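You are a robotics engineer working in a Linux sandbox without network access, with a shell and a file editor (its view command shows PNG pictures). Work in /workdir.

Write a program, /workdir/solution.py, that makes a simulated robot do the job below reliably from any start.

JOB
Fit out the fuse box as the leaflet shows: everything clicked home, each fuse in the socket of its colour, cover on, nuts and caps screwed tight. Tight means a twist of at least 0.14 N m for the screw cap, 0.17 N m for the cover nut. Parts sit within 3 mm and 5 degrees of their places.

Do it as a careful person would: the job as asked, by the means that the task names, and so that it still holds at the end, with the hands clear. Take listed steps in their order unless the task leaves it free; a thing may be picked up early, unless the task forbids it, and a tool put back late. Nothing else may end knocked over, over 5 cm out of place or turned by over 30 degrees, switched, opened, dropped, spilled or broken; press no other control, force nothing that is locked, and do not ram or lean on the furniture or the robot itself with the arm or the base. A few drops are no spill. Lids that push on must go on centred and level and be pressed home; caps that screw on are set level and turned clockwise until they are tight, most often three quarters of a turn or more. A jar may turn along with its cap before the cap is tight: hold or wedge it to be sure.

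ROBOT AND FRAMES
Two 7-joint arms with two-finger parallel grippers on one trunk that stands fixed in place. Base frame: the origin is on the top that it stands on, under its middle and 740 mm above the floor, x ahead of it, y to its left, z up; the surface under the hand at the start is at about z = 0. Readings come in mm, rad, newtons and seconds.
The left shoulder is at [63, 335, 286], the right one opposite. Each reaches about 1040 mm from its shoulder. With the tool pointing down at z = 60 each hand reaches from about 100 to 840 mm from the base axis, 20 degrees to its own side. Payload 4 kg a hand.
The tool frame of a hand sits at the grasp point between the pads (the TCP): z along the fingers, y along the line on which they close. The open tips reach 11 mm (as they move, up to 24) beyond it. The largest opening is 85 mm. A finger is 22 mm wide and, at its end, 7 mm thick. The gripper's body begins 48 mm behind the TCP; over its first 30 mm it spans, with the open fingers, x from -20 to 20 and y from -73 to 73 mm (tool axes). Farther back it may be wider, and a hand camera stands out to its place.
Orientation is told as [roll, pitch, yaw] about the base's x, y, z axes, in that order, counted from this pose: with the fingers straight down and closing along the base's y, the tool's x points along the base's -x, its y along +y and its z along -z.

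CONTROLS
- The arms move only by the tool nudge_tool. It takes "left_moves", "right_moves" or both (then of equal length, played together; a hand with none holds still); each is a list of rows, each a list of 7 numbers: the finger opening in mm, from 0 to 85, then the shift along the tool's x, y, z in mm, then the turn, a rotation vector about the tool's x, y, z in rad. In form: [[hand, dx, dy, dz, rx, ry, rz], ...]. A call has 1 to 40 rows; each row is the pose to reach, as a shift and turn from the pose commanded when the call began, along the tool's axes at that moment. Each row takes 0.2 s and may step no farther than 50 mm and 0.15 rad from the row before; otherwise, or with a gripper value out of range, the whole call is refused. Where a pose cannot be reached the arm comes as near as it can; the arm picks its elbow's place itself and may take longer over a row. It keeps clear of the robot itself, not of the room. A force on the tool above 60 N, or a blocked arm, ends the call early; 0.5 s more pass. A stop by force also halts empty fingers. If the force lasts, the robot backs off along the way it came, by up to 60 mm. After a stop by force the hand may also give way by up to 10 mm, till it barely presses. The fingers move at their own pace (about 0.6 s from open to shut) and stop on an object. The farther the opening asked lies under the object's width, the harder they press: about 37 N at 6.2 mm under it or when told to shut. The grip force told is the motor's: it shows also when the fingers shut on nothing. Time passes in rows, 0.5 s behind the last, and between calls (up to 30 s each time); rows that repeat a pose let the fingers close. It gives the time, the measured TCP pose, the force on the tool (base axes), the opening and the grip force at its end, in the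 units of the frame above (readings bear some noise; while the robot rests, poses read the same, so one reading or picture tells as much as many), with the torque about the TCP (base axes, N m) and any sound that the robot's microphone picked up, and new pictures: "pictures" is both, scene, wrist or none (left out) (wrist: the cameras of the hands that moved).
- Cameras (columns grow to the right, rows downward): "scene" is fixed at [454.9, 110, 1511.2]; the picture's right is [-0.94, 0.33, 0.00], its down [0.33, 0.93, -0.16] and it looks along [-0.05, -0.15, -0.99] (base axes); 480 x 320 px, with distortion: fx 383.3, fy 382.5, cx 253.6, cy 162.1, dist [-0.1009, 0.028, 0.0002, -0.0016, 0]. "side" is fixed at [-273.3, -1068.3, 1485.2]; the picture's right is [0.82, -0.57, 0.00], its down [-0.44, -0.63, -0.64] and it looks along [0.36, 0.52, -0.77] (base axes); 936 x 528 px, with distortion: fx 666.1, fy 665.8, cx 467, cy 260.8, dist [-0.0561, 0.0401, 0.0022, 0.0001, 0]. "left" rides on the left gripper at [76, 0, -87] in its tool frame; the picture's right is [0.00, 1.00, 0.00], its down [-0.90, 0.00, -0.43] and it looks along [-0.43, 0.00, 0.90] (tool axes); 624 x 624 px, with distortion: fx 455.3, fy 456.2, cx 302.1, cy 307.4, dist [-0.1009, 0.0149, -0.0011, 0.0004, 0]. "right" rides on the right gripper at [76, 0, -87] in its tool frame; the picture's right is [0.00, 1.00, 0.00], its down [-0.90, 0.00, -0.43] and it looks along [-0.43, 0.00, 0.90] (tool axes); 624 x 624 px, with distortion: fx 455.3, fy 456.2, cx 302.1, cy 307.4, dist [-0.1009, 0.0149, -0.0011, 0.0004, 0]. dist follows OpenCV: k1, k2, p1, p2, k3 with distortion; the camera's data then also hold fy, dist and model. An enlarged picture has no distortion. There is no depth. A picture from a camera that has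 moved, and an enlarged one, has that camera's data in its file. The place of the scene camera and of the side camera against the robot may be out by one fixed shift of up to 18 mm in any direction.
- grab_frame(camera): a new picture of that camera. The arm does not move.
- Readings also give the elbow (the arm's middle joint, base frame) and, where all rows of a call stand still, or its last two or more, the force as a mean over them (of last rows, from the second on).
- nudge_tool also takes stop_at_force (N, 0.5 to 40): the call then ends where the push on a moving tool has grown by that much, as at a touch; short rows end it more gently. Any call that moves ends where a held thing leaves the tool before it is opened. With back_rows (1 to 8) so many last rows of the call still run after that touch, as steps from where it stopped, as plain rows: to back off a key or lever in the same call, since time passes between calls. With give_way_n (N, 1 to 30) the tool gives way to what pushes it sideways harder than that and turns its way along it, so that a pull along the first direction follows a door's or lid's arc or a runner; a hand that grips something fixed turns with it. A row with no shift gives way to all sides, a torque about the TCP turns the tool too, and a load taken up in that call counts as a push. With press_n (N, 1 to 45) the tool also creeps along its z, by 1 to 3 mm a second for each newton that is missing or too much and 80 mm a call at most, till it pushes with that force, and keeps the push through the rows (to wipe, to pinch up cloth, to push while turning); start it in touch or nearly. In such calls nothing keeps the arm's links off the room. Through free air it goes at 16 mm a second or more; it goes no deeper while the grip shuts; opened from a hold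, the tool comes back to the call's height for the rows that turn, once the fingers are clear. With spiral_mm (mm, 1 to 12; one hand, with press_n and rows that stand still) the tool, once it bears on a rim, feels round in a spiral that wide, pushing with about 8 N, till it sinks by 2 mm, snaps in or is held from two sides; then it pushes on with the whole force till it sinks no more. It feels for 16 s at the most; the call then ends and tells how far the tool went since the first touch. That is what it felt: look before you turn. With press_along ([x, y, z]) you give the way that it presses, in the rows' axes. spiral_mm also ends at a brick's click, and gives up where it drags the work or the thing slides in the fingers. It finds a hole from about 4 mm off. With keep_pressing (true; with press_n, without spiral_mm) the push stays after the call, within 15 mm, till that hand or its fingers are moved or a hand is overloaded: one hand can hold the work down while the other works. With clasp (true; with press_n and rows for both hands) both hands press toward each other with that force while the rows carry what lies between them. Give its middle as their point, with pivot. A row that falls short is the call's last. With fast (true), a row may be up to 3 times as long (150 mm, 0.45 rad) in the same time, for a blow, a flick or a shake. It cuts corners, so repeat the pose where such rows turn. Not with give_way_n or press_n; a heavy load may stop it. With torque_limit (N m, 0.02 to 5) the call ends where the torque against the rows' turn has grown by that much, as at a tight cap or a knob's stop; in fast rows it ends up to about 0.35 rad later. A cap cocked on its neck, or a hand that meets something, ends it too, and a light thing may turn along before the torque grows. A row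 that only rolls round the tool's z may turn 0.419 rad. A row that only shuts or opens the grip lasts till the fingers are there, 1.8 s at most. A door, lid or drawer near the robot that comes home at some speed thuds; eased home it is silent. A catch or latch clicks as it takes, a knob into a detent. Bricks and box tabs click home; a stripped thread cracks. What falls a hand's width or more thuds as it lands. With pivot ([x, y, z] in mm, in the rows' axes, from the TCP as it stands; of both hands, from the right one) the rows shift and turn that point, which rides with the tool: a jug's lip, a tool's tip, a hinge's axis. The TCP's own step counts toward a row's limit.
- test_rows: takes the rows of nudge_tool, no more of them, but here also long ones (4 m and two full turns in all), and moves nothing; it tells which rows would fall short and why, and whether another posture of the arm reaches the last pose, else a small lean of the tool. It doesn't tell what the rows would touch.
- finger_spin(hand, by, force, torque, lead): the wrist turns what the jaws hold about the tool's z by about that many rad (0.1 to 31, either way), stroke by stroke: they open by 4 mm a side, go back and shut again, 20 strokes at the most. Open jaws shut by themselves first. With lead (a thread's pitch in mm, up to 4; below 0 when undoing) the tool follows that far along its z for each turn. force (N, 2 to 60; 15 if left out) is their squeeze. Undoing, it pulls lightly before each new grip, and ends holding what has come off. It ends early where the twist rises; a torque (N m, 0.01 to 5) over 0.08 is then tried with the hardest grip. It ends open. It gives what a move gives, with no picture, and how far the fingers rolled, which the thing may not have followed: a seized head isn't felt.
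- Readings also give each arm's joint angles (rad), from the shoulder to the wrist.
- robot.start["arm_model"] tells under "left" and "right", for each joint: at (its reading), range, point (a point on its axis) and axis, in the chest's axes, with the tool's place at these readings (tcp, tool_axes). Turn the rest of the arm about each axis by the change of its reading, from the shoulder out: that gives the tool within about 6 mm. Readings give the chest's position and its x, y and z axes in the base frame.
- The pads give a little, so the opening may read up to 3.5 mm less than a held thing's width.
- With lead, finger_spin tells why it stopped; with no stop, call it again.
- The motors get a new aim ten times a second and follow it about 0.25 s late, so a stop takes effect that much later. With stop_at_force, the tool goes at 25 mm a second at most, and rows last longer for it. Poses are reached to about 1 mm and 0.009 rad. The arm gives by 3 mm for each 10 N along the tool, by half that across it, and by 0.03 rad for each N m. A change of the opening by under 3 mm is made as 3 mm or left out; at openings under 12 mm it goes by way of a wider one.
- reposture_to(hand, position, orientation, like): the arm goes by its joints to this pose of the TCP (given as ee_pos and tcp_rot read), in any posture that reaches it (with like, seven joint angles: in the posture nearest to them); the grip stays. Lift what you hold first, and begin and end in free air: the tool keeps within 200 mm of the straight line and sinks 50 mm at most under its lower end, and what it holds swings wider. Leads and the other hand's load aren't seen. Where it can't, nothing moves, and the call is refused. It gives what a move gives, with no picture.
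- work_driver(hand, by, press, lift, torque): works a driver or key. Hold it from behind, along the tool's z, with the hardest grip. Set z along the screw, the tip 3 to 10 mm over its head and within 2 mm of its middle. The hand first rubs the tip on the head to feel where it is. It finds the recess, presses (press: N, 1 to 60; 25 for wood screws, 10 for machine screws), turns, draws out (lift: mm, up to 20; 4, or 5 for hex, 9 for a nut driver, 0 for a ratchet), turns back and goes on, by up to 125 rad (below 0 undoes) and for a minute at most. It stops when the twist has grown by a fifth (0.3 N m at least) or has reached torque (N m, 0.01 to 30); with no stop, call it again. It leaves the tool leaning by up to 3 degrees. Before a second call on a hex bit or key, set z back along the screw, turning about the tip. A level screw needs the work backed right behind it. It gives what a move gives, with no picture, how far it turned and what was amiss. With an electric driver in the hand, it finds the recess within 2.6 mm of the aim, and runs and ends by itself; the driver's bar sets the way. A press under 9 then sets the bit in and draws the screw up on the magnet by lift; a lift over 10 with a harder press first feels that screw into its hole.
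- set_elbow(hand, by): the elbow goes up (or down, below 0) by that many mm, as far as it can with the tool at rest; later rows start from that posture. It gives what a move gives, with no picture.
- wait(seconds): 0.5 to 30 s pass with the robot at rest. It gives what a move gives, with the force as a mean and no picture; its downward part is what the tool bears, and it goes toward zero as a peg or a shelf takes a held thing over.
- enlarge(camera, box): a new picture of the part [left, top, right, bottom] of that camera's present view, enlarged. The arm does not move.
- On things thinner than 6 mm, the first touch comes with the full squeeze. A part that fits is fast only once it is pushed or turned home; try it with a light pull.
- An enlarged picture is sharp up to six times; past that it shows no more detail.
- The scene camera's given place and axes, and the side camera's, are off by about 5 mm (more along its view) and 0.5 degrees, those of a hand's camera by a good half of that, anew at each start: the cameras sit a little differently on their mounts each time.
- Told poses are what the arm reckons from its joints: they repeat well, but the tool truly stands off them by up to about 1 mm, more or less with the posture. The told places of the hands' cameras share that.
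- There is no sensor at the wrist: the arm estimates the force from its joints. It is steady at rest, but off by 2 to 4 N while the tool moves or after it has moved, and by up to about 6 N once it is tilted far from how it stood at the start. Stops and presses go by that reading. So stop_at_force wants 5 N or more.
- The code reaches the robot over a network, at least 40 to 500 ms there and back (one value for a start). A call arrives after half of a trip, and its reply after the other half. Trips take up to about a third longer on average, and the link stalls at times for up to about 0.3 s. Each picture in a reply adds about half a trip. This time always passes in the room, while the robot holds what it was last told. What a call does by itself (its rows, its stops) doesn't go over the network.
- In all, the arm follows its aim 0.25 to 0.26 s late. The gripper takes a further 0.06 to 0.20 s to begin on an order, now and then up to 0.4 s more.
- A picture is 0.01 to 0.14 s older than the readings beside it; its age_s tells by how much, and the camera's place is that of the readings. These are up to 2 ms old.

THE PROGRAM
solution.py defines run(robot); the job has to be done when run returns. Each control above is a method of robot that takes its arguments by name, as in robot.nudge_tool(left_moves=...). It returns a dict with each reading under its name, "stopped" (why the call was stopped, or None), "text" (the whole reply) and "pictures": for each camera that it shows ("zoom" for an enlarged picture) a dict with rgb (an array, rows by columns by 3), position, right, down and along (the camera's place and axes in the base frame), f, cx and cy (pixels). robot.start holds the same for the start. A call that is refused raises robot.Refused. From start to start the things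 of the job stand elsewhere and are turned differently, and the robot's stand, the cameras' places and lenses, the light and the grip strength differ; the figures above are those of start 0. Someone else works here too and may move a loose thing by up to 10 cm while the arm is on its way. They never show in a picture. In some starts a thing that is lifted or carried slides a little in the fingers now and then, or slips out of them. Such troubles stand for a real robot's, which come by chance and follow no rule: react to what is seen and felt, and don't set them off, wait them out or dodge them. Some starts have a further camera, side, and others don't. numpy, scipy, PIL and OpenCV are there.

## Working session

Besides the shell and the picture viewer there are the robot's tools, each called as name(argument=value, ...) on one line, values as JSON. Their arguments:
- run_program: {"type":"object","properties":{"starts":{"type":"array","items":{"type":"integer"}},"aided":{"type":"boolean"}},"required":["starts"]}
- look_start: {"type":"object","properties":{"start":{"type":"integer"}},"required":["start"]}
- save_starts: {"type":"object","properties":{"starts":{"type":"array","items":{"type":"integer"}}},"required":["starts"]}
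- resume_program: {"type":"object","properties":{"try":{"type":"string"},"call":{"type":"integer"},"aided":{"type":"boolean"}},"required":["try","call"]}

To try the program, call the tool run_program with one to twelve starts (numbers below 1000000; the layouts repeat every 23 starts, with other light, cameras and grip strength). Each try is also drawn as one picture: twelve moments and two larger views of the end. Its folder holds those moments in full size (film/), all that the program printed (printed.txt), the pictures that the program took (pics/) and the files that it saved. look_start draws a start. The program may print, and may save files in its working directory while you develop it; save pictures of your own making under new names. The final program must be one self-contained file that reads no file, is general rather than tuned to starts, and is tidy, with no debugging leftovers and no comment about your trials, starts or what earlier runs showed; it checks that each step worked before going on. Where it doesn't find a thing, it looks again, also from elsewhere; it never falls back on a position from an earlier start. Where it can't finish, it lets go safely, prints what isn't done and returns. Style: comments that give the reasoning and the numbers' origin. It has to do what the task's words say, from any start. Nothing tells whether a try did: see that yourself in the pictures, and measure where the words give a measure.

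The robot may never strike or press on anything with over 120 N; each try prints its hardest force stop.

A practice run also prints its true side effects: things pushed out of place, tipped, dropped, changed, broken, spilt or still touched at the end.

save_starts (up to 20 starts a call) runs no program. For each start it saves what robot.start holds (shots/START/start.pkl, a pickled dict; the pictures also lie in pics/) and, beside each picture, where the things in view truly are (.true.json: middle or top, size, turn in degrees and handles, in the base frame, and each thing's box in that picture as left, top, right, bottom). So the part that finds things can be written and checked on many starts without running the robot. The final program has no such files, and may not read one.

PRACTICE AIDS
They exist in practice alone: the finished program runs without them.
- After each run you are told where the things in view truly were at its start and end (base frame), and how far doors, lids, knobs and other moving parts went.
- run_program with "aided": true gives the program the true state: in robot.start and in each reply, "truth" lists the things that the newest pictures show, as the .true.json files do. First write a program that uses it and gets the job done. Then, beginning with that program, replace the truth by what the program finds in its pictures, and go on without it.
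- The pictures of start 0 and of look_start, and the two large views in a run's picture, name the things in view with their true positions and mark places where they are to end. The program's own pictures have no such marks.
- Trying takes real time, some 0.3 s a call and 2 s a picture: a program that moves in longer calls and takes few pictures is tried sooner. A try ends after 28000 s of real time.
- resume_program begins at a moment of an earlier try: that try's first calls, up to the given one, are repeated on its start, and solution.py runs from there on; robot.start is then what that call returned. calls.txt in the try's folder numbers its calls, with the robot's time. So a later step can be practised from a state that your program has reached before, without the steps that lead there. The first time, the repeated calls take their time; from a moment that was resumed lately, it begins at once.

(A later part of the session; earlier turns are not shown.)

```bash
cd /workdir; ls; wc -l src/*.py; ls runs | tail -30; cat tmp/final.sh; cat tmp/build.sh
```

```text
data
pics
runs
shots
solution.py
src
start0
tmp
    91 src/a_head.py
   235 src/b_shapes.py
   176 src/c_hand.py
   487 src/d_vision.py
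   111 src/e_chain.py
    63 src/f_room.py
   164 src/g_arm.py
   290 src/h_plan.py
   555 src/i_job.py
  2172 total
025_start200
025_start201
025_start202
025_start203
025_start204
025_start205
025_start206
025_start207
025_start208
025_start209
026_start200
026_start201
026_start202
026_start203
026_start204
026_start205
026_start206
026_start207
026_start208
026_start209
027_start201
027_start203
027_start206
027_start208
027_start210
027_start211
027_start212
027_start213
027_start214
027_start215
#!/bin/bash
# final.sh: the tidy build -> tmp/final.py
cd /workdir; cat src/[a-z]_*.py | grep -v '# dev$' | sed -e 's/ and not SKIP_SCREWING//' -e 's/ or FEEL//' | python -c "
import sys; sys.stdout.write(sys.stdin.read().rstrip()+'\n')" > tmp/final.py
python -m py_compile tmp/final.py && wc tmp/final.py; grep -n 'log(\|FEEL\|SKIP' tmp/final.py | grep -v np.log
#!/bin/bash
# build.sh [FLAG | NAME=value]...: dev build -> tmp/sol.py
cd /workdir; { cat src/[a-z]_*.py tmp/dev.py; for f in "$@"; do case "$f" in *=*) echo "$f";; *) echo "$f = True";; esac; done; } > tmp/sol.py
```

```bash
cd /workdir; cat src/i_job.py | head -330
```

```text
# -------------------------------------------------------------------------------- the job

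LOOKING_DOWN = np.diag([1.0, -1.0, -1.0])  # a camera's axes
SURVEY_HEIGHT = 530.0  # from here a picture spans 700 mm and the smallest part 18 pixels
ATTEMPTS = 12  # picks for one part, counting those that stand it up


class Job(Planner):
    def __init__(self, robot):
        super().__init__([Arm(robot, hand) for hand in HANDS])
        self.robot = robot
        self.lookouts = [lookout for arm in self.arms for lookout in self.lookouts_of(arm)]
        self.socket_colours = None
        self.visiting = None  # the visit under way
        self.last_overview = None  # an arm, its postures, and pictures of the box as last known

    # .................................................................... getting about

    def travel(self, arm, goal):
        if arm is not self.in_use:
            self.park()
            self.in_use = arm
        refused = []
        for _ in range(5):
            route = self.route(arm, goal, refused)
            if route is None:
                if arm.T[2, 3] < 300:  # from higher up there are more ways
                    arm.move(raised(arm.aim, 50))
                continue
            try:
                for q in route:
                    arm.go(q)
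                return
            except self.robot.Refused as refusal:
                log("   refused:", refusal)  # dev
                refused.append(q)
        raise Trouble(f"the {arm.hand} arm finds no clear way")

    def park(self):
        arm = self.in_use
        if arm and np.abs(arm.q - PARKED)[:6].max() > 0.05:
            self.travel(arm, np.r_[PARKED[:6], arm.q[6].clip(-2, 2)])
        self.in_use = None

    def picture(self, arm):
        return arm.picture(np.vstack([MAST, self.other(arm).balls()]))

    def look_from(self, arm, q):
        self.travel(arm, q)
        if arm.opening < WIDEST:
            arm.fingers(WIDEST)
        return self.picture(arm)

    # .................................................................. finding things

    def lookouts_of(self, arm):
        """Poses from which the arm's camera looks straight down, each with a rough posture
        and the cells that the robot doesn't hide from there."""
        for azimuth, radius, roll in itertools.product(circle(12), (170, 330, 500), circle(6)):
            eye = arm.chain.shoulder * [1, 1, 0] + turn(2, azimuth) @ [radius, 0, SURVEY_HEIGHT]
            camera = pose(eye, turn(2, azimuth + roll) @ LOOKING_DOWN)
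            T = camera @ inverse(arm.camera_pose)
            postures, awkward = arm.chain.postures(T)
            if len(postures) and awkward.min() < 5:
                q = postures[awkward.argmin()]
                local = placed(inverse(camera), CELLS)
                shown = (np.abs(local[:, :2]) < 0.58 * local[:, 2:]).all(1)  # the picture less its rim
                balls = np.vstack([self.spheres[arm], *np.hstack(arm.chain.balls(q[None], hand_balls(WIDEST)))])
                shown[shown] = in_sight(eye, CELLS[shown], balls + [0, 0, 0, 4])
                yield arm, T, q, shown

    def tour(self, odds, count):
        """Pictures from on high, each from where the most is to be gained for the time.
        odds tells for each cell how likely the thing sought is there."""
        lookouts = list(self.lookouts)
        while count and lookouts:
            known = [] if self.box is None else self.things()
            odds = odds * (gap(np.c_[CELLS + 3 * UP, 0 * odds][:, None], known, MAST) > 0)
            worth = [odds[shown].sum() / (4 + travel_time(arm.q, q) + HAND_CHANGE * (arm is not self.in_use))
                     for arm, _, q, shown in lookouts]
            arm, T, _, shown = lookouts.pop(np.argmax(worth))
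            q = self.posture(arm, T, arm.q)
            if q is None:
                continue
            try:
                view = self.look_from(arm, q)
            except Trouble:
                continue
            yield view
            count -= 1
            # Bare wood settles a cell.  Anything else that no known thing explains calls for
            # another look, though less so each time.
            index, inside = view.lookup(view.project(CELLS))
            open_ = inside & (view.heed(known and self.things()).hidden_under[index] == 0)
            bare = cv2.erode(view.wood.astype(np.uint8), np.ones((11, 11), np.uint8))[index] > 0
            odds = odds * np.select([open_ & bare, open_, shown], [0.003, 0.7, 0.6], 1)

    def missing(self):
        found = [part.kind for part in self.parts if not part.doubted]
        return [kind for kind in KINDS if found.count(kind) < kind.count]

    def notice(self, view, least=GOOD):
        """Bring the list of loose parts up to date with a picture."""
        loose = [part for part in self.parts if not part.installed]
        for part in loose:
            if not part.doubted and view.shows_bare(part): log("   bare", part.kind, part.centre.round())  # dev
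            part.doubted |= view.shows_bare(part)
        # A half-hidden part may have been taken for a smaller one of its colour, so all that
        # have the colour of a missing kind are matched anew, and the larger match prevails.
        colours, pale = {kind.colour for kind in self.missing()}, {YELLOW, TAN, WHITE}
        colours |= pale if colours & pale else set()
        known = [t for t in self.things() if t not in loose or t.kind.colour not in colours]
        kinds = [kind for kind in KINDS if kind.colour in colours]
        for part in find_parts(view.heed(known), kinds, self.on_bench, least):
            self.admit(part)

    def admit(self, part):
        """Add a match to the list of parts.  Of those at one place, the one stays that best
        explains the pictures in which either was seen."""
        rivals = [p for p in self.parts if p.overlaps(part) and (p.kind is part.kind or not p.installed)]
        others = [thing for thing in self.things() if thing not in rivals]
        sure = [p for p in rivals if not p.doubted]
        if any(p.installed for p in rivals):
            return
        if sure:
            views = [view.heed(others) for p in (*sure, part) for view in p.views[-2:]]
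            part = best_match(views, [*sure, part], 0)[0] or part
        self.parts = [p for p in self.parts if p not in rivals] + [part]
        if not any(p.kind is part.kind and abs(p.T[2, 2] - part.T[2, 2]) < .3 for p in sure): log("   found", part.kind, part.centre.round(), "up %.1f quality %.2f" % (part.T[2, 2], part.quality), [p.kind.name for p in rivals])  # dev
        missing = self.missing()
        self.parts = [p for p in self.parts if not p.doubted or p.kind in missing]

    def search(self, enough, count):
        """Look round the bench till enough() holds: first where parts were lost, within the
        100 mm that someone may have moved them, and then outward from the box."""
        odds = np.exp(-(length(CELLS - self.box[:3, 3]) / 550) ** 4)
        for part in self.parts:
            if part.doubted:
                odds = odds + 300 * np.exp(-(length((CELLS - part.centre)[:, :2]) / 120) ** 2)
        for i, view in enumerate(self.tour(odds * self.on_bench(CELLS), 0 if enough() else count)):
            # After a whole round, poorer matches have to do; the close look will sort them out.
            self.notice(view, GOOD if i < 9 else 0.35)
            if enough():
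                break

    def overview(self, arm):
        """Two pictures of the whole box: the arm, its postures and the pictures."""
        # The camera leans to either side along the rows of parts, so that it sees between them,
        # and has the box 45 mm off its axis, away from the fingers.
        pairs = [[self.box @ pose(40 * UP, turn(1, lean) @ turn(2, roll) @ LOOKING_DOWN) @ pose((0, 45, -400))
                  @ inverse(arm.camera_pose) for lean in (-side, side)] for roll in circle(12) for side in (-0.25, 0.25)]
        for pair in sorted(pairs, key=lambda pair: angle_between(pair[0], arm.T)):
            first = self.posture(arm, pair[0], arm.q)
            second = first if first is None else self.posture(arm, pair[1], first)
            if second is not None and travel_time(first, second) < 5:
                with contextlib.suppress(Trouble):
                    return arm, (first, second), [self.look_from(arm, q) for q in (first, second)]
        raise Trouble(f"the {arm.hand} hand gets no view of the box")

    def look_in_box(self, least):
        """Look for lost parts in and round the box, by what has changed since it was last seen."""
        arm, postures, earlier = self.last_overview
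        views = [self.look_from(arm, q) for q in postures]
        for view in views:
            self.notice(view)
        for kind in {part.kind for part in self.parts if part.doubted}:
            part = find_fallen(views, earlier, kind, self.things())
            log("   fallen", kind, part and (placed(inverse(self.box), part.centre).round(1), part.T[:3, 2], "quality %.2f" % part.quality))  # dev
            if part and part.quality > least:
                self.admit(part)

    def calibrate(self, arm):
        """Learn how the camera truly sits on the hand, and where the box is.

        The box lies level on the bench, and has to come out at one place whichever way the
        hand is turned over it.  Returns the pictures."""
        postures = {roll: self.posture(arm, pose(self.box[:3, 3] + 340 * UP, turn(2, roll) @ LOOKING_DOWN)
                                       @ inverse(arm.camera_pose), arm.q) for roll in circle(12)}
        rolls = [roll for roll, q in postures.items() if q is not None and abs(q[6]) < 2.4]
        views, sightings = [], []
        while rolls and len(views) < 3:
            roll = rolls.pop(np.argmin([travel_time(arm.q, postures[roll]) for roll in rolls]))
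            try:
                view = self.look_from(arm, postures[roll])
            except Trouble:
                continue
            T, support = fit_edges([view], BOX, self.box, LOOSE * [1, 1, 1, 0.1, 0.1, 0.1], 18)
            log("   box", round(np.degrees(roll)), (T @ inverse(self.box))[:3, :3].round(4)[[2, 0, 1], [1, 2, 0]], T[:3, 3].round(1), "support %.2f" % support)  # dev
            if support > GOOD:
                views.append(view)
                sightings.append(inverse(view.T) @ T)
                rolls = [other for other in rolls if np.cos(other - roll) < 0.1]  # a quarter turn away
        if len(views) < 2:
            raise Trouble(f"the {arm.hand} hand's camera doesn't make out the box")

        def unpack(x):
            return pose(x[:3], Rotation.from_rotvec(x[3:6]).as_matrix()), self.box @ pose([*x[6:8], 0], turn(2, x[8]))

        def misfit(x):
            mount, box = unpack(x)
            errors = np.array([inverse(box) @ view.told @ mount @ seen for view, seen in zip(views, sightings)])
            # An arm's told pose is good to about 0.5 mm and 2 mrad, its camera's to 4 mm and 6 mrad.
            return np.r_[errors[:, :3, 3].ravel() / 0.5, Rotation.from_matrix(errors[:, :3, :3]).as_rotvec().ravel() / 0.002,
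                         x[:3] / 4, x[3:6] / 0.006]

        fit = least_squares(misfit, np.zeros(9), x_scale="jac")
        arm.camera.mount, arm.box = unpack(fit.x)
        log("   mount", fit.x[:3].round(2), (fit.x[3:6] * 1000).round(1), "box", arm.box[:3, 3].round(1), fit.x[8].round(4), "misfit", fit.fun.round(1))  # dev
        return views

    def get_to_know(self):
        """Find the box, calibrate both cameras on it, read its labels, and find the leaflet and the parts."""
        # The arms start side by side, and the one nearer to the middle may block the other.
        waiting = sorted(self.arms, key=lambda arm: -abs(arm.T[1, 3]))
        for self.in_use in waiting * 2:
            with contextlib.suppress(Trouble):
                self.park()
        for view in self.tour(np.exp(-(length(CELLS - [320, 0, 0]) / 200) ** 2), 8):
            box = find_box(view)
            if box is not None:
                break
        else:
            raise Trouble("the fuse box can't be found")
        self.box = pose(box[:3, 3] * [1, 1, 0], turn(2, np.arctan2(box[1, 0], box[0, 0])))
        # Till the leaflet is found, the arms allow for one well forward on either side.
        leaflets = [self.box @ pose((x, LEAFLET_Y - 45, 0)) for x in (-120, 120)]
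        self.furniture, views = furniture(self.box, leaflets), []
        for arm in (self.in_use, self.other(self.in_use)):
            views += self.calibrate(arm)
            self.box = arm.box
        self.socket_colours = read_labels(views, self.box)
        self.last_overview = self.overview(self.in_use)
        views += self.last_overview[2]
        for view in self.tour(np.exp(-(length(CELLS - placed(self.box, (0, LEAFLET_Y, 0))) / 250) ** 2), 6):
            views.append(view)
            leaflet = find_leaflet(views, self.box)
            if leaflet is not None:
                leaflets = [leaflet]
                break
        self.furniture = furniture(self.box, leaflets)
        for view in views:
            self.notice(view)
        self.search(lambda: not self.missing(), 16)

    # .................................................................. taking a part

    def choose(self, kind):
        """A loose part of this kind, the nearest to the box; searched for if there is none."""
        def loose():
            return [p for p in self.parts if p.kind is kind and not p.doubted and not p.installed]

        def none_lost():
            return not any(p.doubted for p in self.parts)

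        # A lost part of any kind may be in the way, so it is looked for at once.
        if not none_lost():
            self.look_in_box(GOOD)
        self.search(none_lost, 3)
        if not loose():
            self.look_in_box(0.2)
        self.search(loose, 14)
        if not loose():
            raise Trouble(f"no {kind} is to be found")
        return min(loose(), key=lambda p: length(p.centre - self.box[:3, 3]))

    def look_closely(self, arm, part):
        # The robot's outline is drawn generously, and would blot out a part that stands by its foot.
        views = [view.heed(self.things(but=part)) for view in (*part.views[-3:], arm.picture())]
        seen = find_again(views, part)
        log("   close look", seen and ((seen.centre - part.centre).round(1), "up %.1f quality %.2f" % (seen.T[2, 2], seen.quality), len(views), "" if seen.flat else "FREE"))  # dev
        if seen is None or seen.quality < 0.35:
            part.doubted = True
            self.notice(self.picture(arm))
            raise Trouble(f"the {part.kind} isn't where it was")
        part.T, part.views, part.flat = seen.T, views, seen.flat

    def come_to(self, part, goal):
        """Plan, and bring the hand to look at the part; again if what it sees upsets the plan."""
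        for _ in range(4):
            plan = self.plan(part, goal)
            if plan is None:
                part.doubted = True  # it or its neighbours may have been misjudged
                raise Trouble(f"the {part.kind} can't be gripped where it is")
            pick, place, final = plan
            arm, self.visiting = pick.arm, pick
            log("  plan", arm.hand, "final" if final else place.at[:3, 3].round(), "lean %.0f %.0f" % tuple(np.degrees(np.arccos(-v.T[2, 2].clip(-1, 1))) for v in (pick, place)), "opening", pick.opening, "RESCUE %s" % pick.grip.doubt if pick.purpose == RESCUE else "", "cost %.1f %.1f" % (pick.cost, place.cost))  # dev
            self.travel(arm, pick.q_free)
            if len(pick.free) > 1 or arm.opening < WIDEST:
                arm.move(pick.free[0], WIDEST)
            self.look_closely(arm, part)
            poses = np.array([T for T in part.kind.equivalents(part.T) if angle_between(T, pick.at) < 0.2])
            pick = len(poses) and self.visit(arm, part, pick.grip, poses, arm.q, pick.purpose)
            if pick and length((pick.free[0] - arm.T)[:3, 3]) < 25:
                return pick, place, final
        raise Trouble(f"the {part.kind} looks different from each side")

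    def take(self, part, pick):
        arm, grip = pick.arm, pick.grip
        # A last look with the tips 8 mm short of the part, in case it has just been moved.
        depth = tip_reach(grip.width) - placed(inverse(grip.T), part.shape.skin)[:, 2].min() + 8
        arm.move(pick.T @ pose((0, 0, -depth)), pick.opening)
        view, skin = arm.picture().heed(self.things(but=part)), placed(pick.at, part.shape.skin)
        part.T = pick.at
        log("   shown %.2f of %.2f" % (view.unhidden(skin, view.known).mean(), view.open_to(skin).mean()))  # dev
        if view.unhidden(skin, view.known).sum() > 0.5 * view.open_to(skin).sum():
            part.T, support = fit_edges([view], part.shape, pick.at, ON_BENCH * [0.1, 0.1, 1, 1, 1, 0.1], 12)
            log("   last look", (part.T - pick.at)[:3, 3].round(1), "%.3f" % angle_between(part.T, pick.at), "support %.2f" % support)  # dev
            # A part in its place shows over a third of its edges, bare wood next to none.
            if support < 0.2 or length((part.T - pick.at)[:3, 3]) > 4:
                part.doubted = True
                raise Trouble(f"the {part.kind} has been moved")
        arm.reach_for(part, grip)
        part.views, part.flat = [], True
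        for way in pick.laden:
            arm.move(way)

    # .................................................................. leaving a part

    def withdraw(self, place, T):
        """Open the fingers and take the hand back from the pose T along its own axis."""
        arm = place.arm
        if arm.part:
            arm.release(place.opening)
        arm.move(T @ pose((0, 0, -BACK)))
        for way in place.free[1:]:
            arm.move(way)

    def put_down(self, place):
        arm, part = place.arm, place.arm.part
        self.travel(arm, place.q_laden)
```

```bash
cd /workdir; cat src/i_job.py | tail -n +331; cat tmp/dev.py
```

```text
        for way in place.laden[-2::-1]:
            arm.move(way)
        # It may have slid in the fingers by half a pad's length, so the bench is felt for.
        arm.move(raised(place.T, 20))
        arm.move(raised(place.T, -6), step=3, touch=6)
        part.T = place.at
        self.withdraw(place, arm.T)

    def line_up(self, arm):
        """Measure the held part and the box in one picture, so that the arm's and the camera's
        errors drop out of the difference.  Corrects arm.held and returns the box's pose."""
        part, view, axes = arm.part, self.picture(arm), arm.T[:3, :3]
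        expected = arm.T @ arm.held

        def fit(slide, depth, swing):
            T, support = fit_edges([view], part.shape, raised(expected, -slide),
                                   np.array([1.5, 1, depth, 0.001, swing, 0.005]), 12, axes)
            return support - swing, T

        # Between the pads a part can slide down and swing about y.  One picture is weak on both,
        # so it has to fit clearly better swung, and to have slid by over 1.5 mm.
        support, part.T = max((fit(slide, 2, swing) for slide in range(-4, 13, 4) for swing in (0.001, 0.12)),
                              key=lambda match: match[0])
        log("   held", (axes.T @ (part.centre - placed(expected, part.shape.centre))).round(2), (axes.T @ Rotation.from_matrix(part.T[:3, :3] @ expected[:3, :3].T).as_rotvec() * 57.3).round(1), "support %.2f" % support)  # dev
        if abs((part.T - expected)[2, 3]) < 1.5 and angle_between(part.T, expected) < 0.06:
            support, part.T = fit(0, 0.02, 0.001)
            log("   tight", (axes.T @ (part.centre - placed(expected, part.shape.centre))).round(2), "support %.2f" % support)  # dev
        arm.held = inverse(arm.T) @ part.T
        if part.kind is COVER_KIND:  # it hides the box
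            return arm.box
        box, support = fit_edges([view.heed(self.parts)], BOX, arm.box,
                                 np.array([1.5, 1.5, 0.45, 0.001, 0.001, 0.003]), 10)
        log("   box", (inverse(arm.box) @ box)[:3, 3].round(2), "support %.2f" % support)  # dev
        return box if support > 0.3 else arm.box

    def put_in(self, place):
        """Bring the held part to its place in the box and press or screw it home."""
        arm, part = place.arm, place.arm.part
        kind, goal = part.kind, inverse(self.box) @ place.at
        self.travel(arm, place.q_laden)
        for _ in range(3):
            arm.move(raised(arm.box @ goal @ inverse(arm.held), kind.hover - kind.seat))
            seat = self.line_up(arm) @ goal
            if self.push_in(arm, kind, seat @ inverse(arm.held)):
                break
            arm.move(raised(arm.T, 0.5))  # takes the load off before it moves aside
        else:
            raise Trouble(f"the {kind} doesn't go in")
        if kind.pitch and not SKIP_SCREWING:
            self.screw_tight(arm, part, place.grip)
        if kind.crown and not arm.clicked:
            self.press_crown(place, seat)
        part.T, part.installed = arm.box @ goal, True
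        self.withdraw(place, arm.T)
        self.confirm(place, part)

    def push_in(self, arm, kind, home):
        """Lower the held part and push; tells whether it has entered its hole or thread.
        home is the tool's pose with the part seated."""
        def foot():
            return kind.seat + arm.T[2, 3] - home[2, 3]

        arm.clicked = False
        # The arm strays by up to 1 mm on its way down, which is made up for just over the rim.
        for height, step in ((kind.entered + 7, 6), (kind.seat - 5, 3)):
            arm.move(raised(home, foot() - kind.seat) @ inverse(arm.T) @ arm.aim)
            if arm.move(raised(arm.aim, height - foot()), step=step, touch=6):
                break
        log("   touch %.1f" % foot(), (arm.T - home)[:2, 3].round(1), "grip", arm.held_width, arm.clicked)  # dev
        if foot() > kind.entered:
            arm.press(kind.push, spiral_mm=3)
            log("   spiral %.1f" % foot(), (arm.T - home)[:2, 3].round(1), (arm.stopped or "")[30:70], arm.clicked)  # dev
        if foot() < kind.entered and not arm.clicked:
            arm.press(kind.push)
            log("   pressed %.1f" % foot(), (arm.T - home)[:2, 3].round(1), arm.force, arm.clicked)  # dev
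        if kind.pitch and foot() < kind.seat + 2:
            raise Trouble(f"the {kind} slides over its thread; it may be upside down")
        return foot() < kind.entered or arm.clicked

    def press_crown(self, place, seat):
        """Press a part that hasn't clicked with the shut fingertips.  They can push harder
        than the pads hold by friction, and leave the part free to straighten itself."""
        arm, part = place.arm, place.arm.part
        kind = part.kind
        home = pose(placed(seat, kind.crown) + tip_reach(0) * UP, arm.T[:3, :3])
        arm.release(place.opening)
        part.doubted = True
        arm.move(raised(arm.T, home[2, 3] + 25 - arm.T[2, 3]))
        arm.move(raised(home, 25), 0)
        arm.fingers(0)
        arm.move(raised(home, -5), step=3, touch=6)
        log("   crown touched %.1f" % (arm.T[2, 3] - home[2, 3]))  # dev
        arm.press(42, seconds=2)  # a push fit takes 30 N at most
        log("   crown pressed %.1f" % (arm.T[2, 3] - home[2, 3]), arm.force, arm.clicked)  # dev
        if not arm.clicked and arm.T[2, 3] - home[2, 3] > (kind.entered - kind.seat) / 2:
            arm.move(raised(home, 25))
            raise Trouble(f"the {kind} doesn't click home")
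        part.doubted = False

    def screw_tight(self, arm, part, grip):
        kind, rolled, tight = part.kind, 0, False
        thread = 2 * np.pi * (kind.entered - kind.seat) / kind.pitch  # rad from its start to the seat, at most
        for _ in range(6):
            angle, tight = arm.spin(30, kind.torque, kind.pitch)
            rolled += angle
            log("   rolled %.1f of %.1f" % (rolled, thread))  # dev
            if arm.stopped or rolled > thread + 4 * np.pi:
                break
        # If it is tight much sooner it has gone on askew; then, or if it turns freely, it comes off again.
        if tight and rolled > 0.6 * thread:
            return
        for _ in range(6):
            arm.spin(-30, 2 * kind.torque, kind.pitch)
            if arm.stopped:
                break
        arm.grasp(part, grip.width)
        raise Trouble(f"the {kind} doesn't tighten as it should")

    def confirm(self, place, part):
        """Check from above that a part has stayed where the hand left it."""
        arm = place.arm
        overview = self.overview(arm)
        views = [view.heed(self.things(but=part)) for view in overview[2]]
        T, support = fit_edges(views, part.shape, part.T, LEVEL * [0.3, 0.3, 1, 1, 1, 1], 6)
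        purity = max(colour_match(view, part.shape, T)[1] for view in views)
        log("   check", (inverse(part.T) @ T)[:3, 3].round(1), "%.3f support %.2f" % (angle_between(T, part.T), support), ["%.2f" % colour_match(v, part.shape, T)[1] for v in views])  # dev
        # A part in its place comes out over 0.45 and 0.6.  Glare can spoil that, so in doubt
        # the fingers feel for it, 3 mm higher than they held it.
        if support < 0.4 or purity < 0.5 or FEEL:
            self.travel(arm, place.q_free)
            arm.fingers(place.opening)
            arm.reach_for(part, Grip(raised(place.grip.T, 3), place.grip.width))
            log("   felt", arm.width)  # dev
            self.withdraw(place, arm.T)
        self.last_overview = overview

    # ....................................................................... the steps

    def recover(self):
        """After trouble: leave a held part on the bench, and get the hand up into free air."""
        arm = self.in_use
        if arm is None:
            return
        if arm.part is None and arm.opening == 0:
            arm.fingers(min(arm.width + 10, WIDEST))
        # With a part it goes straight up, without one back the way it came; failing that, the other way.
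        for up in (arm.part is not None, arm.part is None):
            if arm.T[2, 3] < 130:
                with contextlib.suppress(Trouble):
                    arm.move(raised(arm.T, 90) if up else arm.T @ pose((0, 0, -90)))
        if arm.part:
            part, grip = arm.part, Grip(inverse(arm.held), arm.held_width)
            for rest, (spot, _) in itertools.product(part.kind.rests, self.free_spots(part, part.centre)):
                place = self.visit(arm, part, grip, pose(spot, turn(2, circle(24))) @ rest, arm.q, LEAVE)
                if place:
                    self.shunned.append((arm, place.q))
                    return self.put_down(place)
            raise Trouble(f"there is no room to put the {part.kind} down")

    def stand_clear(self):
        """End with empty hands, out of the way."""
        arm = self.in_use
        with contextlib.suppress(Trouble, self.robot.Refused):
            self.recover()
        with contextlib.suppress(Trouble, self.robot.Refused):
            if arm and arm.part:  # no free spot was reached, so it is set down where it is
                arm.move(raised(arm.T, -arm.T[2, 3]), step=5, touch=6)
                arm.release(min(arm.width + 10, WIDEST))
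                self.recover()
            self.park()

    def fit(self, kind, goal):
        """Get a part of this kind home at the goal pose; tells whether that worked."""
        self.shunned = []
        for _ in range(ATTEMPTS):
            part = self.visiting = None
            try:
                if self.in_use and self.in_use.part:
                    self.recover()
                part = self.choose(kind)
                pick, place, final = self.come_to(part, goal)
                self.take(part, pick)
                self.visiting = place
                if final:
                    self.put_in(place)
                else:
                    self.put_down(place)
            except (Trouble, self.robot.Refused) as trouble:
                print(f"{kind}: {trouble}")
                try:
                    self.recover()
                except (Trouble, self.robot.Refused) as more:
                    print(f"{kind}: {more}")
            if part:
                part.installed &= not part.doubted
                if part.installed:
                    return True
            if self.visiting:  # so as not to go round in circles
                self.shunned.append((self.visiting.arm, self.visiting.q))
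        return False

    def steps(self):
        """The leaflet's steps in their order: kinds of part with their places in the box."""
        places = ([(GROMMET_KIND, at) for at in GROMMET_AT]
                  + [(EARTH_BAR, (POCKET_X, RAIL_Y)), (NEUTRAL_BAR, (-POCKET_X, RAIL_Y))]
                  + [(kind, ((i - 1.5) * SLOT_PITCH, RAIL_Y)) for i, kind in enumerate(MODULES)]
                  + [(FUSES[colour], at) for colour, at in zip(self.socket_colours, SOCKET_AT)]
                  + [(COVER_KIND, (0, 0))]
                  + [(NUT_KIND, at) for at in STUD_AT] + [(CAP_KIND, at) for at in SOCKET_AT])
        return [(kind, self.box @ pose((*at, kind.seat))) for kind, at in places]


def run(robot):
    job = Job(robot)
    try:
        job.get_to_know()
        steps = job.steps()
        while steps and job.fit(*steps[0]):
            steps.pop(0)
        if steps:
            print("Not done:", ", ".join(kind.name for kind, _ in steps))
    except (Trouble, robot.Refused) as trouble:
        print("Nothing done:", trouble)
    finally:
        job.stand_clear()


# ---- dev ----
import pickle as _pk, time as _tm, traceback as _tb
np.set_printoptions(precision=2, suppress=True, linewidth=200, legacy='1.25')
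_S = dict(t=0.0, n=0, t0=_tm.time())
import builtins as _bi
def log(*a):
    _bi.print('%4d %6.1f' % (_S['n'], _S['t']), *a, file=_S.get('f'), flush=True)
def print(*a):
    log('PRINT', *a)
    if 'f' in _S and str(a[0]).startswith(('END', 'Trace', 'Not done')): _bi.print(_S['n'], *[str(x)[-300:] for x in a])
class Recorder:
    def __init__(s, robot):
        s.r = robot; s.start = robot.start; s.Refused = robot.Refused; _S['f'] = open('log.txt', 'w'); s.f = open('record.pkl', 'wb'); s.keep('start', {}, robot.start)
    def keep(s, name, k, reply):
        if isinstance(reply, dict):
            reply = dict(reply); reply['pictures'] = {c: {**p, 'rgb': cv2.imencode('.png', p['rgb'])[1]} for c, p in (reply.get('pictures') or {}).items()}
        _pk.dump((name, k, reply), s.f); s.f.flush()
    def __getattr__(s, name):
        def call(**k):
            _S['n'] += 1
            if _tm.time() - _S['t0'] > LIMIT: raise RuntimeError('time limit')
            try: reply = getattr(s.r, name)(**k)
            except s.r.Refused as e:
                s.keep(name, k, str(e)); raise
            s.keep(name, k, reply); _S['t'] = reply.get('time_s', _S['t'])
            odd = reply.get('stopped') and 'as much as was asked' not in reply['stopped']
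            if odd or 'thud' in str(reply.get('heard')) or 'crack' in str(reply.get('heard')): log('   !!', name, reply.get('stopped'), reply.get('heard'))
            return reply
        return call
_run, _fit = run, Job.fit
def _fit2(job, kind, goal):
    log('STEP', kind, 'real %.0f cpu %.0f MB %d' % (_tm.time() - _S['t0'], _tm.process_time(), __import__('resource').getrusage(0).ru_maxrss / 1024))
    if not any(p.installed for p in job.parts) and type(job.robot).__name__ == 'Recorder':
        _pk.dump((job.box, [(p.kind.name, p.T, p.quality) for p in job.parts], job.socket_colours), open('layout.pkl', 'wb'))
        log('SURVEY', len(job.parts), 'missing', [k.name for k in job.missing()], 'colours', job.socket_colours, 'least q %.2f' % min(p.quality for p in job.parts))
    if SURVEY_ONLY: return False
    _S['dropped'] = False; _S['step'] = _S.get('step', 0) + 1
    if _S['step'] > STEPS: return False
    ok = _fit(job, kind, goal)
    if not ok: log('FAILED', kind); _S.setdefault('failed', []).append(kind.name)
    return ok or GO_ON and len(_S['failed']) < 4
Job.fit = _fit2
_put_in = Job.put_in
def _put_in2(job, place):
    if _S.get('drop') and not _S['dropped']: _S['dropped'] = _S['rng'].random() > DROP_SHARE
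    if _S.get('drop') and not _S['dropped']:
        _S['dropped'] = True; arm = place.arm; part = arm.part; rng = _S['rng']
        job.travel(arm, place.q_laden)
        at = placed(inverse(job.box), place.at[:3, 3]); to = np.clip(at + rng.normal(0, 35, 3), [-110, -90, 0], [110, 90, 0])
        shift = job.box[:3, :3] @ ((to - at) * [1, 1, 0]) * (.4 if part.kind is COVER_KIND else 1)
        arm.move(pose(shift + UP * rng.uniform(0, 25)) @ arm.aim)
        log('DROP', part.kind, placed(inverse(job.box), part.centre).round())
        arm.release(min(arm.width + 12, WIDEST)); part.doubted = True
        raise Trouble('dropped on purpose')
    return _put_in(job, place)
Job.put_in = _put_in2
_spin = Arm.spin
def _spin2(arm, angle, torque, lead):
    if _S.get('odd') and angle > 0 and lead not in _S.setdefault('cocked', []):
        _S['cocked'].append(lead); log('COCKED'); a, _ = _spin(arm, 8, torque, lead); arm.stopped = 'pretend'; return a, True
    return _spin(arm, angle, torque, lead)
Arm.spin = _spin2
def run(robot):
    global FEEL
    _S.update(t=0.0, n=0, t0=_tm.time()); key = int(abs(robot.start['left_ee_pos'][0]) * 10 + abs(robot.start['right_ee_pos'][1]) * 1000)
    _S.update(drop=key in DROP, rng=np.random.default_rng(key + int(_tm.time())))
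    if key in ODD:
        _S['odd'] = FEEL = True
        for k in KINDS:
            if k.crown: k.push = 3
    try: _run(Recorder(robot) if type(robot).__name__ not in ('Fake', 'Replay') else robot)
    except Exception: print(_tb.format_exc())
    print('END sim %.0f' % _S['t'], 'real %.0f' % (_tm.time() - _S['t0']), _S.get('failed', ''))
FEEL = SKIP_SCREWING = SURVEY_ONLY = GO_ON = False; DROP = []; ODD = []; DROP_SHARE = 1; STEPS = 99; LIMIT = 20000
```

```bash
cd /workdir; cat src/a_head.py src/f_room.py src/g_arm.py
```

```text
"""Fit out the fuse box as its leaflet shows.

The hand cameras survey the bench and find the box and the twenty loose parts by matching
models of them to the pictures.  Each part is then looked at again from close by, stood up
on a free spot if it lies on its side or is out of the right arm's reach, lined up over its
place in a picture that shows both, pressed or screwed home, and checked.

Units are mm, rad, N and s.  Poses are 4 x 4 matrices in the robot's base frame.
"""
import contextlib
import copy
import functools
import heapq
import itertools

import cv2
import numpy as np
from scipy.optimize import least_squares
from scipy.spatial.transform import Rotation

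HANDS = ("left", "right")
UP = np.array([0.0, 0.0, 1.0])
CUBE = np.array(list(itertools.product((-1, 1), repeat=3)))
TOOL_DOWN = np.diag([-1.0, 1.0, -1.0])  # the tool's axes at roll = pitch = yaw = 0


# ------------------------------------------------------------------------------ geometry

def turn(axis, angle):
    """Rotation matrices about coordinate axis 0, 1 or 2; angle may be an array."""
    angle = np.asarray(angle, float)
    i, j = (axis + 1) % 3, (axis + 2) % 3
    R = np.zeros(angle.shape + (3, 3))
    R[..., axis, axis] = 1
    R[..., i, i] = R[..., j, j] = np.cos(angle)
    R[..., j, i] = np.sin(angle)
    R[..., i, j] = -np.sin(angle)
    return R


def pose(position=(0, 0, 0), R=np.eye(3)):
    """Poses from positions and rotation matrices, either of which may be a stack."""
    position = np.asarray(position, float)
    T = np.zeros(np.broadcast_shapes(position.shape[:-1], R.shape[:-2]) + (4, 4))
    T[..., :3, :3], T[..., :3, 3], T[..., 3, 3] = R, position, 1
    return T


def inverse(T):
    return np.linalg.inv(T)


def placed(T, points):
    """Points of a body's own frame, in the frame in which it has the pose(s) T."""
    points = np.asarray(points, float)
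    if points.ndim == 1:
        return T[..., :3, :3] @ points + T[..., :3, 3]
    return points @ np.swapaxes(T[..., :3, :3], -1, -2) + T[..., None, :3, 3]


def twisted(T, about, shift, rotvec):
    """T turned about a point and then shifted."""
    R = Rotation.from_rotvec(rotvec).as_matrix()
    return pose(about + shift - R @ about, R) @ T


def raised(T, height):
    return pose(np.multiply.outer(height, UP)) @ T


def angle_between(A, B):
    return Rotation.from_matrix(A[:3, :3].T @ B[:3, :3]).magnitude()


def length(v):
    return np.sqrt(np.einsum("...i,...i", v, v))


def unit(v):
    return v / length(v)[..., None]


def ramp(x, low, high):
    """0 below low, 1 above high, linear between."""
    return np.clip((x - low) / (high - low), 0, 1)


def circle(count):
    return np.arange(count) * 2 * np.pi / count


# ------------------------------------------------------------------------------ the room

# The robot's camera mast between the arms, as balls: foot, bracket, leaning pole and head.
MAST = np.array([(0, 0, z, 50) for z in (5, 40)]
                + [(x, y, 97, 26) for x in range(-110, 66, 25) for y in (-12, 12)]
                + [(-23 - 0.237 * z, 0, 110 + z, 26) for z in range(0, 650, 25)]
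                + [(-135, 0, 830, 80)], float)
BENCH_TOP = Thing(Body([block(3000, 3000, (-100, 0))]), np.eye(4))
# Routes keep 15 mm over this, and so over any loose part that isn't where it is believed to be.
CLUTTER = Thing(BENCH_TOP.shape, pose(70 * UP))

# The bench's free top in the box's frame; the box is screwed to it.  Beyond it lie a wall at
# the left and at the back, and another job's things at the right.
BENCH_X, BENCH_Y = (-605, 800), (-432, 405)


def furniture(box, leaflets):
    """The things round the box, measured from pictures and made 10 mm or so larger.
    leaflets are the poses at which the leaflet stands, or may stand."""
    rack = block((201, 384), (50, 98), (0, 33))  # for spare fuses
    beyond = [block((-900, BENCH_X[0]), 1500, (0, 2000)), block(1500, (BENCH_Y[1], 700), (0, 2000)),
              block((BENCH_X[1], 1500), BENCH_Y, (0, 350))]
    board = Body([block(219, (-10, 12), (0, 312))])
    stand = Body([block(219, (0, 198), (0, 6)), block(130, (115, 198), (0, 200))])  # a plate and a strut
    return ([Thing(BOX, box)] + [Thing(Body([solid]), box) for solid in (rack, *beyond)]
            + [Thing(board, T @ LEAFLET_LEAN) for T in leaflets] + [Thing(stand, T) for T in leaflets])


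# Till the box is found, the arms keep over the leaflet's height and clear of the walls as
# they would be if the robot stood as near to them as the bench allows.
UNKNOWN_ROOM = [Thing(Body([solid]), np.eye(4)) for solid in (
    block((250, 1500), 1500, (0, 320)), block((630, 1500), 1500, (0, 2000)),
    block(1500, (420, 1500), (0, 2000)))]


def gap(balls, things, spheres, enough=30.0):
    """The least distance of each set of balls (... x count x 4) from things and from spheres
    (other balls); larger distances than enough are told as enough."""
    centres, radii = balls[..., :3], balls[..., 3]
    reach = radii.max() + enough
    least = np.full(radii.shape, enough)
    for thing in things_near(things, centres, reach):
        least = np.minimum(least, thing.distance(centres, radii + enough) - radii)
    low, high = centres.reshape(-1, 3).min(0), centres.reshape(-1, 3).max(0)
    for sphere in spheres[length(spheres[:, :3] - spheres[:, :3].clip(low, high)) < spheres[:, 3] + reach]:
        least = np.minimum(least, length(centres - sphere[:3]) - radii - sphere[3])
    return least.min(-1)


def gap_between(balls, others):
    """The least distance between two sets of balls (count x ... x 4), for each count."""
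    a, b = balls[:, :, None], others[:, None]
    return (length(a[..., :3] - b[..., :3]) - a[..., 3] - b[..., 3]).min((1, 2))


def in_sight(eye, points, balls):
    """Whether the lines from eye to points pass all balls."""
    rays = unit(points - eye)
    along = rays @ (balls[:, :3] - eye).T
    passes = length(balls[:, :3] - eye) ** 2 - along ** 2 > balls[:, 3] ** 2
    return (passes | (along < 0) | (along > length(points - eye)[:, None])).all(1)


# ------------------------------------------------------------------------------- the arms

class Trouble(Exception):
    """A step did not work as planned; it can be tried again."""


GIVE = 0.5  # mm that the commanded pose runs ahead for each newton pressed along the tool


class Arm:
    """One arm with its gripper and camera: its commands, and what it last read."""

    def __init__(self, robot, hand):
        self.robot, self.hand = robot, hand
        self.chain, self.camera = Chain(robot.start, hand), Camera()
        self.opening = WIDEST  # as commanded
        self.part = None  # the part in the fingers,
        self.held = None  # its pose in the tool's frame,
        self.held_width = None  # and the opening at which they stopped on it
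        self.box = None  # the box's pose as this arm reckons it
        self.clicked = False  # whether a part has been heard to snap home
        self._read(robot.start)
        self.aim = self.T  # rows count from the commanded pose, which readings only come near
        self.adrift = False  # if the commanded pose is only roughly known, as after a push
        self.camera_pose = inverse(self.T) @ camera_pose(robot.start["pictures"][hand])

    def _read(self, reply):
        def reading(name):
            return reply[f"{self.hand}_{name}"]

        self.T = pose(reading("ee_pos"), Rotation.from_euler("xyz", reading("tcp_rot")).as_matrix() @ TOOL_DOWN)
        self.q, self.width = np.array(reading("joint angles")), reading("opening")
        self.force = np.array(reading("force"))
        self.stopped = reply.get("stopped")
        self.clicked |= "snap" in str(reply.get("heard"))

    def _check(self, reply):
        """Read a move's reply, and notice if the part has left the fingers."""
        self._read(reply)
        if self.part is None:
            return
        if abs(self.width - self.held_width) > 3 or "left the tool" in (self.stopped or ""):
            part, self.part = self.part, None
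            part.doubted = True
            self.lose_aim()
            raise Trouble(f"the {part.kind} slipped out of the fingers")
        self.part.T = self.T @ self.held

    def carried(self):
        """The hand and its load, as balls in the tool's frame."""
        balls = hand_balls(self.width)
        return balls if self.part is None else np.vstack([balls, balls_at(self.held, self.part.kind.balls)])

    def balls(self):
        return np.hstack(self.chain.balls(self.q[None], self.carried()))[0]

    def go(self, q):
        """Move by the joints to a posture."""
        if self.part and q[5] * self.q[5] < 0:
            # With a load the robot only takes its wrist through the straight in a short move.
            straight = self.q + (q - self.q) * self.q[5] / (self.q[5] - q[5])
            for bend in np.sign([self.q[5], q[5]]) * WRIST_BEND:
                self._reposture(np.r_[straight[:5], bend, straight[6]])
        self._reposture(q)

    def _reposture(self, q):
        T = self.chain.tool(q)
        angles = Rotation.from_matrix(T[:3, :3] @ TOOL_DOWN).as_euler("xyz")
        reply = self.robot.reposture_to(hand=self.hand, position=T[:3, 3].tolist(),
                                        orientation=angles.tolist(), like=q.tolist())
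        self.adrift = False
        self._check(reply)
        self._arrive(T)

    def move(self, T, opening=None, step=30, touch=None):
        """Move the tool straight to the pose T, by step mm a row.  With touch, stop where it
        meets that force, and tell whether it did."""
        way = inverse(self.aim) @ T
        way = np.r_[way[:3, 3], Rotation.from_matrix(way[:3, :3]).as_rotvec()]
        count = int(min(40, max(length(way[:3]) / step, length(way[3:]) / 0.1) + 1))
        self._nudge(np.linspace(way / count, way, count), opening, **{"stop_at_force": touch} if touch else {})
        # A soft touch may hold the tool back without stopping the call.
        if touch and ("force on the tool changed" in self.stopped if self.stopped else length((self.T - T)[:3, 3]) > 3):
            self.lose_aim()
            return True
        adrift = self.adrift and length(way[:3]) < 20  # a short move may have ended still in touch
        self._arrive(T)
        self.adrift = adrift
        return False

    def _arrive(self, T):
        # Neither a pose out of reach nor a mild bump stops a call, so the readings have to tell.
        slack = 6 if self.adrift else 1
        if self.stopped or length((self.T - T)[:3, 3]) > 3 * slack or angle_between(self.T, T) > 0.04 * slack:
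            self.lose_aim()
            raise Trouble(f"the {self.hand} hand fell short of its aim ({self.stopped})")
        self.aim, self.adrift = self.T if self.adrift else T, False

    def lose_aim(self):
        """Reckon the commanded pose anew: it lies as far beyond the measured one as the arm
        has given.  The next long move will show it exactly."""
        push = -self.force @ self.T[:3, 2]
        self.aim, self.adrift = self.T @ pose(GIVE * push * (push > 8) * UP), True

    def _nudge(self, rows, opening=None, **options):
        self.opening = self.opening if opening is None else opening
        moves = [[float(self.opening), *row] for row in rows.tolist()]
        self._check(self.robot.nudge_tool(**{self.hand + "_moves": moves}, **options))

    def press(self, force, seconds=1.0, **options):
        """Push along the tool with a force."""
        self._nudge(np.zeros((round(seconds / 0.2), 6)), press_n=force, **options)
        self.lose_aim()

    def fingers(self, opening):
        self._nudge(np.zeros((1, 6)), opening)
        if self.stopped:
            self.lose_aim()

    def reach_for(self, part, grip):
        """Go straight to a grip on a part, gently, and shut the fingers."""
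        T = part.T @ grip.T
        if self.move(T, step=15, touch=8) and length((self.T - T)[:3, 3]) > 1.5:
            part.doubted = True
            raise Trouble(f"the fingers met something on their way to the {part.kind}")
        self.held = inverse(grip.T)
        self.grasp(part, grip.width)

    def grasp(self, part, width):
        self.fingers(0)
        # The pads' give takes up to 3.5 mm off the reading.
        if not -4 < self.width - width < 2:
            part.doubted = True
            raise Trouble(f"the fingers shut to {self.width} mm on a {part.kind} of {width} mm")
        # Shutting on it has brought the part to the middle between the pads and in line with them.
        self.part, self.held_width = part, self.width

    def release(self, opening):
        self.part = None
        self.fingers(opening)

    def spin(self, angle, torque, lead):
        """Screw what is between the fingers in or out by an angle at most, and end with them open.
        Returns the angle rolled and whether the torque was reached."""
        self.part = None
        reply = self.robot.finger_spin(hand=self.hand, by=angle, force=15, torque=torque,
                                       lead=lead if angle > 0 else -lead)
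        self._read(reply)
        self.opening = self.width
        self.lose_aim()
        log("   spin", {k: v for k, v in reply.items() if not k.startswith(("left_", "right_", "chest", "text", "pict", "truth"))})  # dev
        return abs(reply["fingers rolled"]), "rose to the torque" in (self.stopped or "")

    def picture(self, rest_of_robot=None):
        """A new picture, with the hand masked out; or the whole robot, if its other balls are given."""
        picture = self.robot.grab_frame(camera=self.hand)["pictures"][self.hand]
        # The camera's told place lies up to 2 mm off that of the tool that carries it, in a
        # direction that doesn't turn with the hand.  It is the tool's place that counts.
        picture = {**picture, "position": placed(self.T, self.camera_pose[:3, 3])}
        links = self.chain.balls(self.q[None], hand_balls(self.width))
        in_front = links[3][0] if rest_of_robot is None else np.vstack([rest_of_robot, *np.hstack(links)])
        return View(picture, self.camera, in_front)
```

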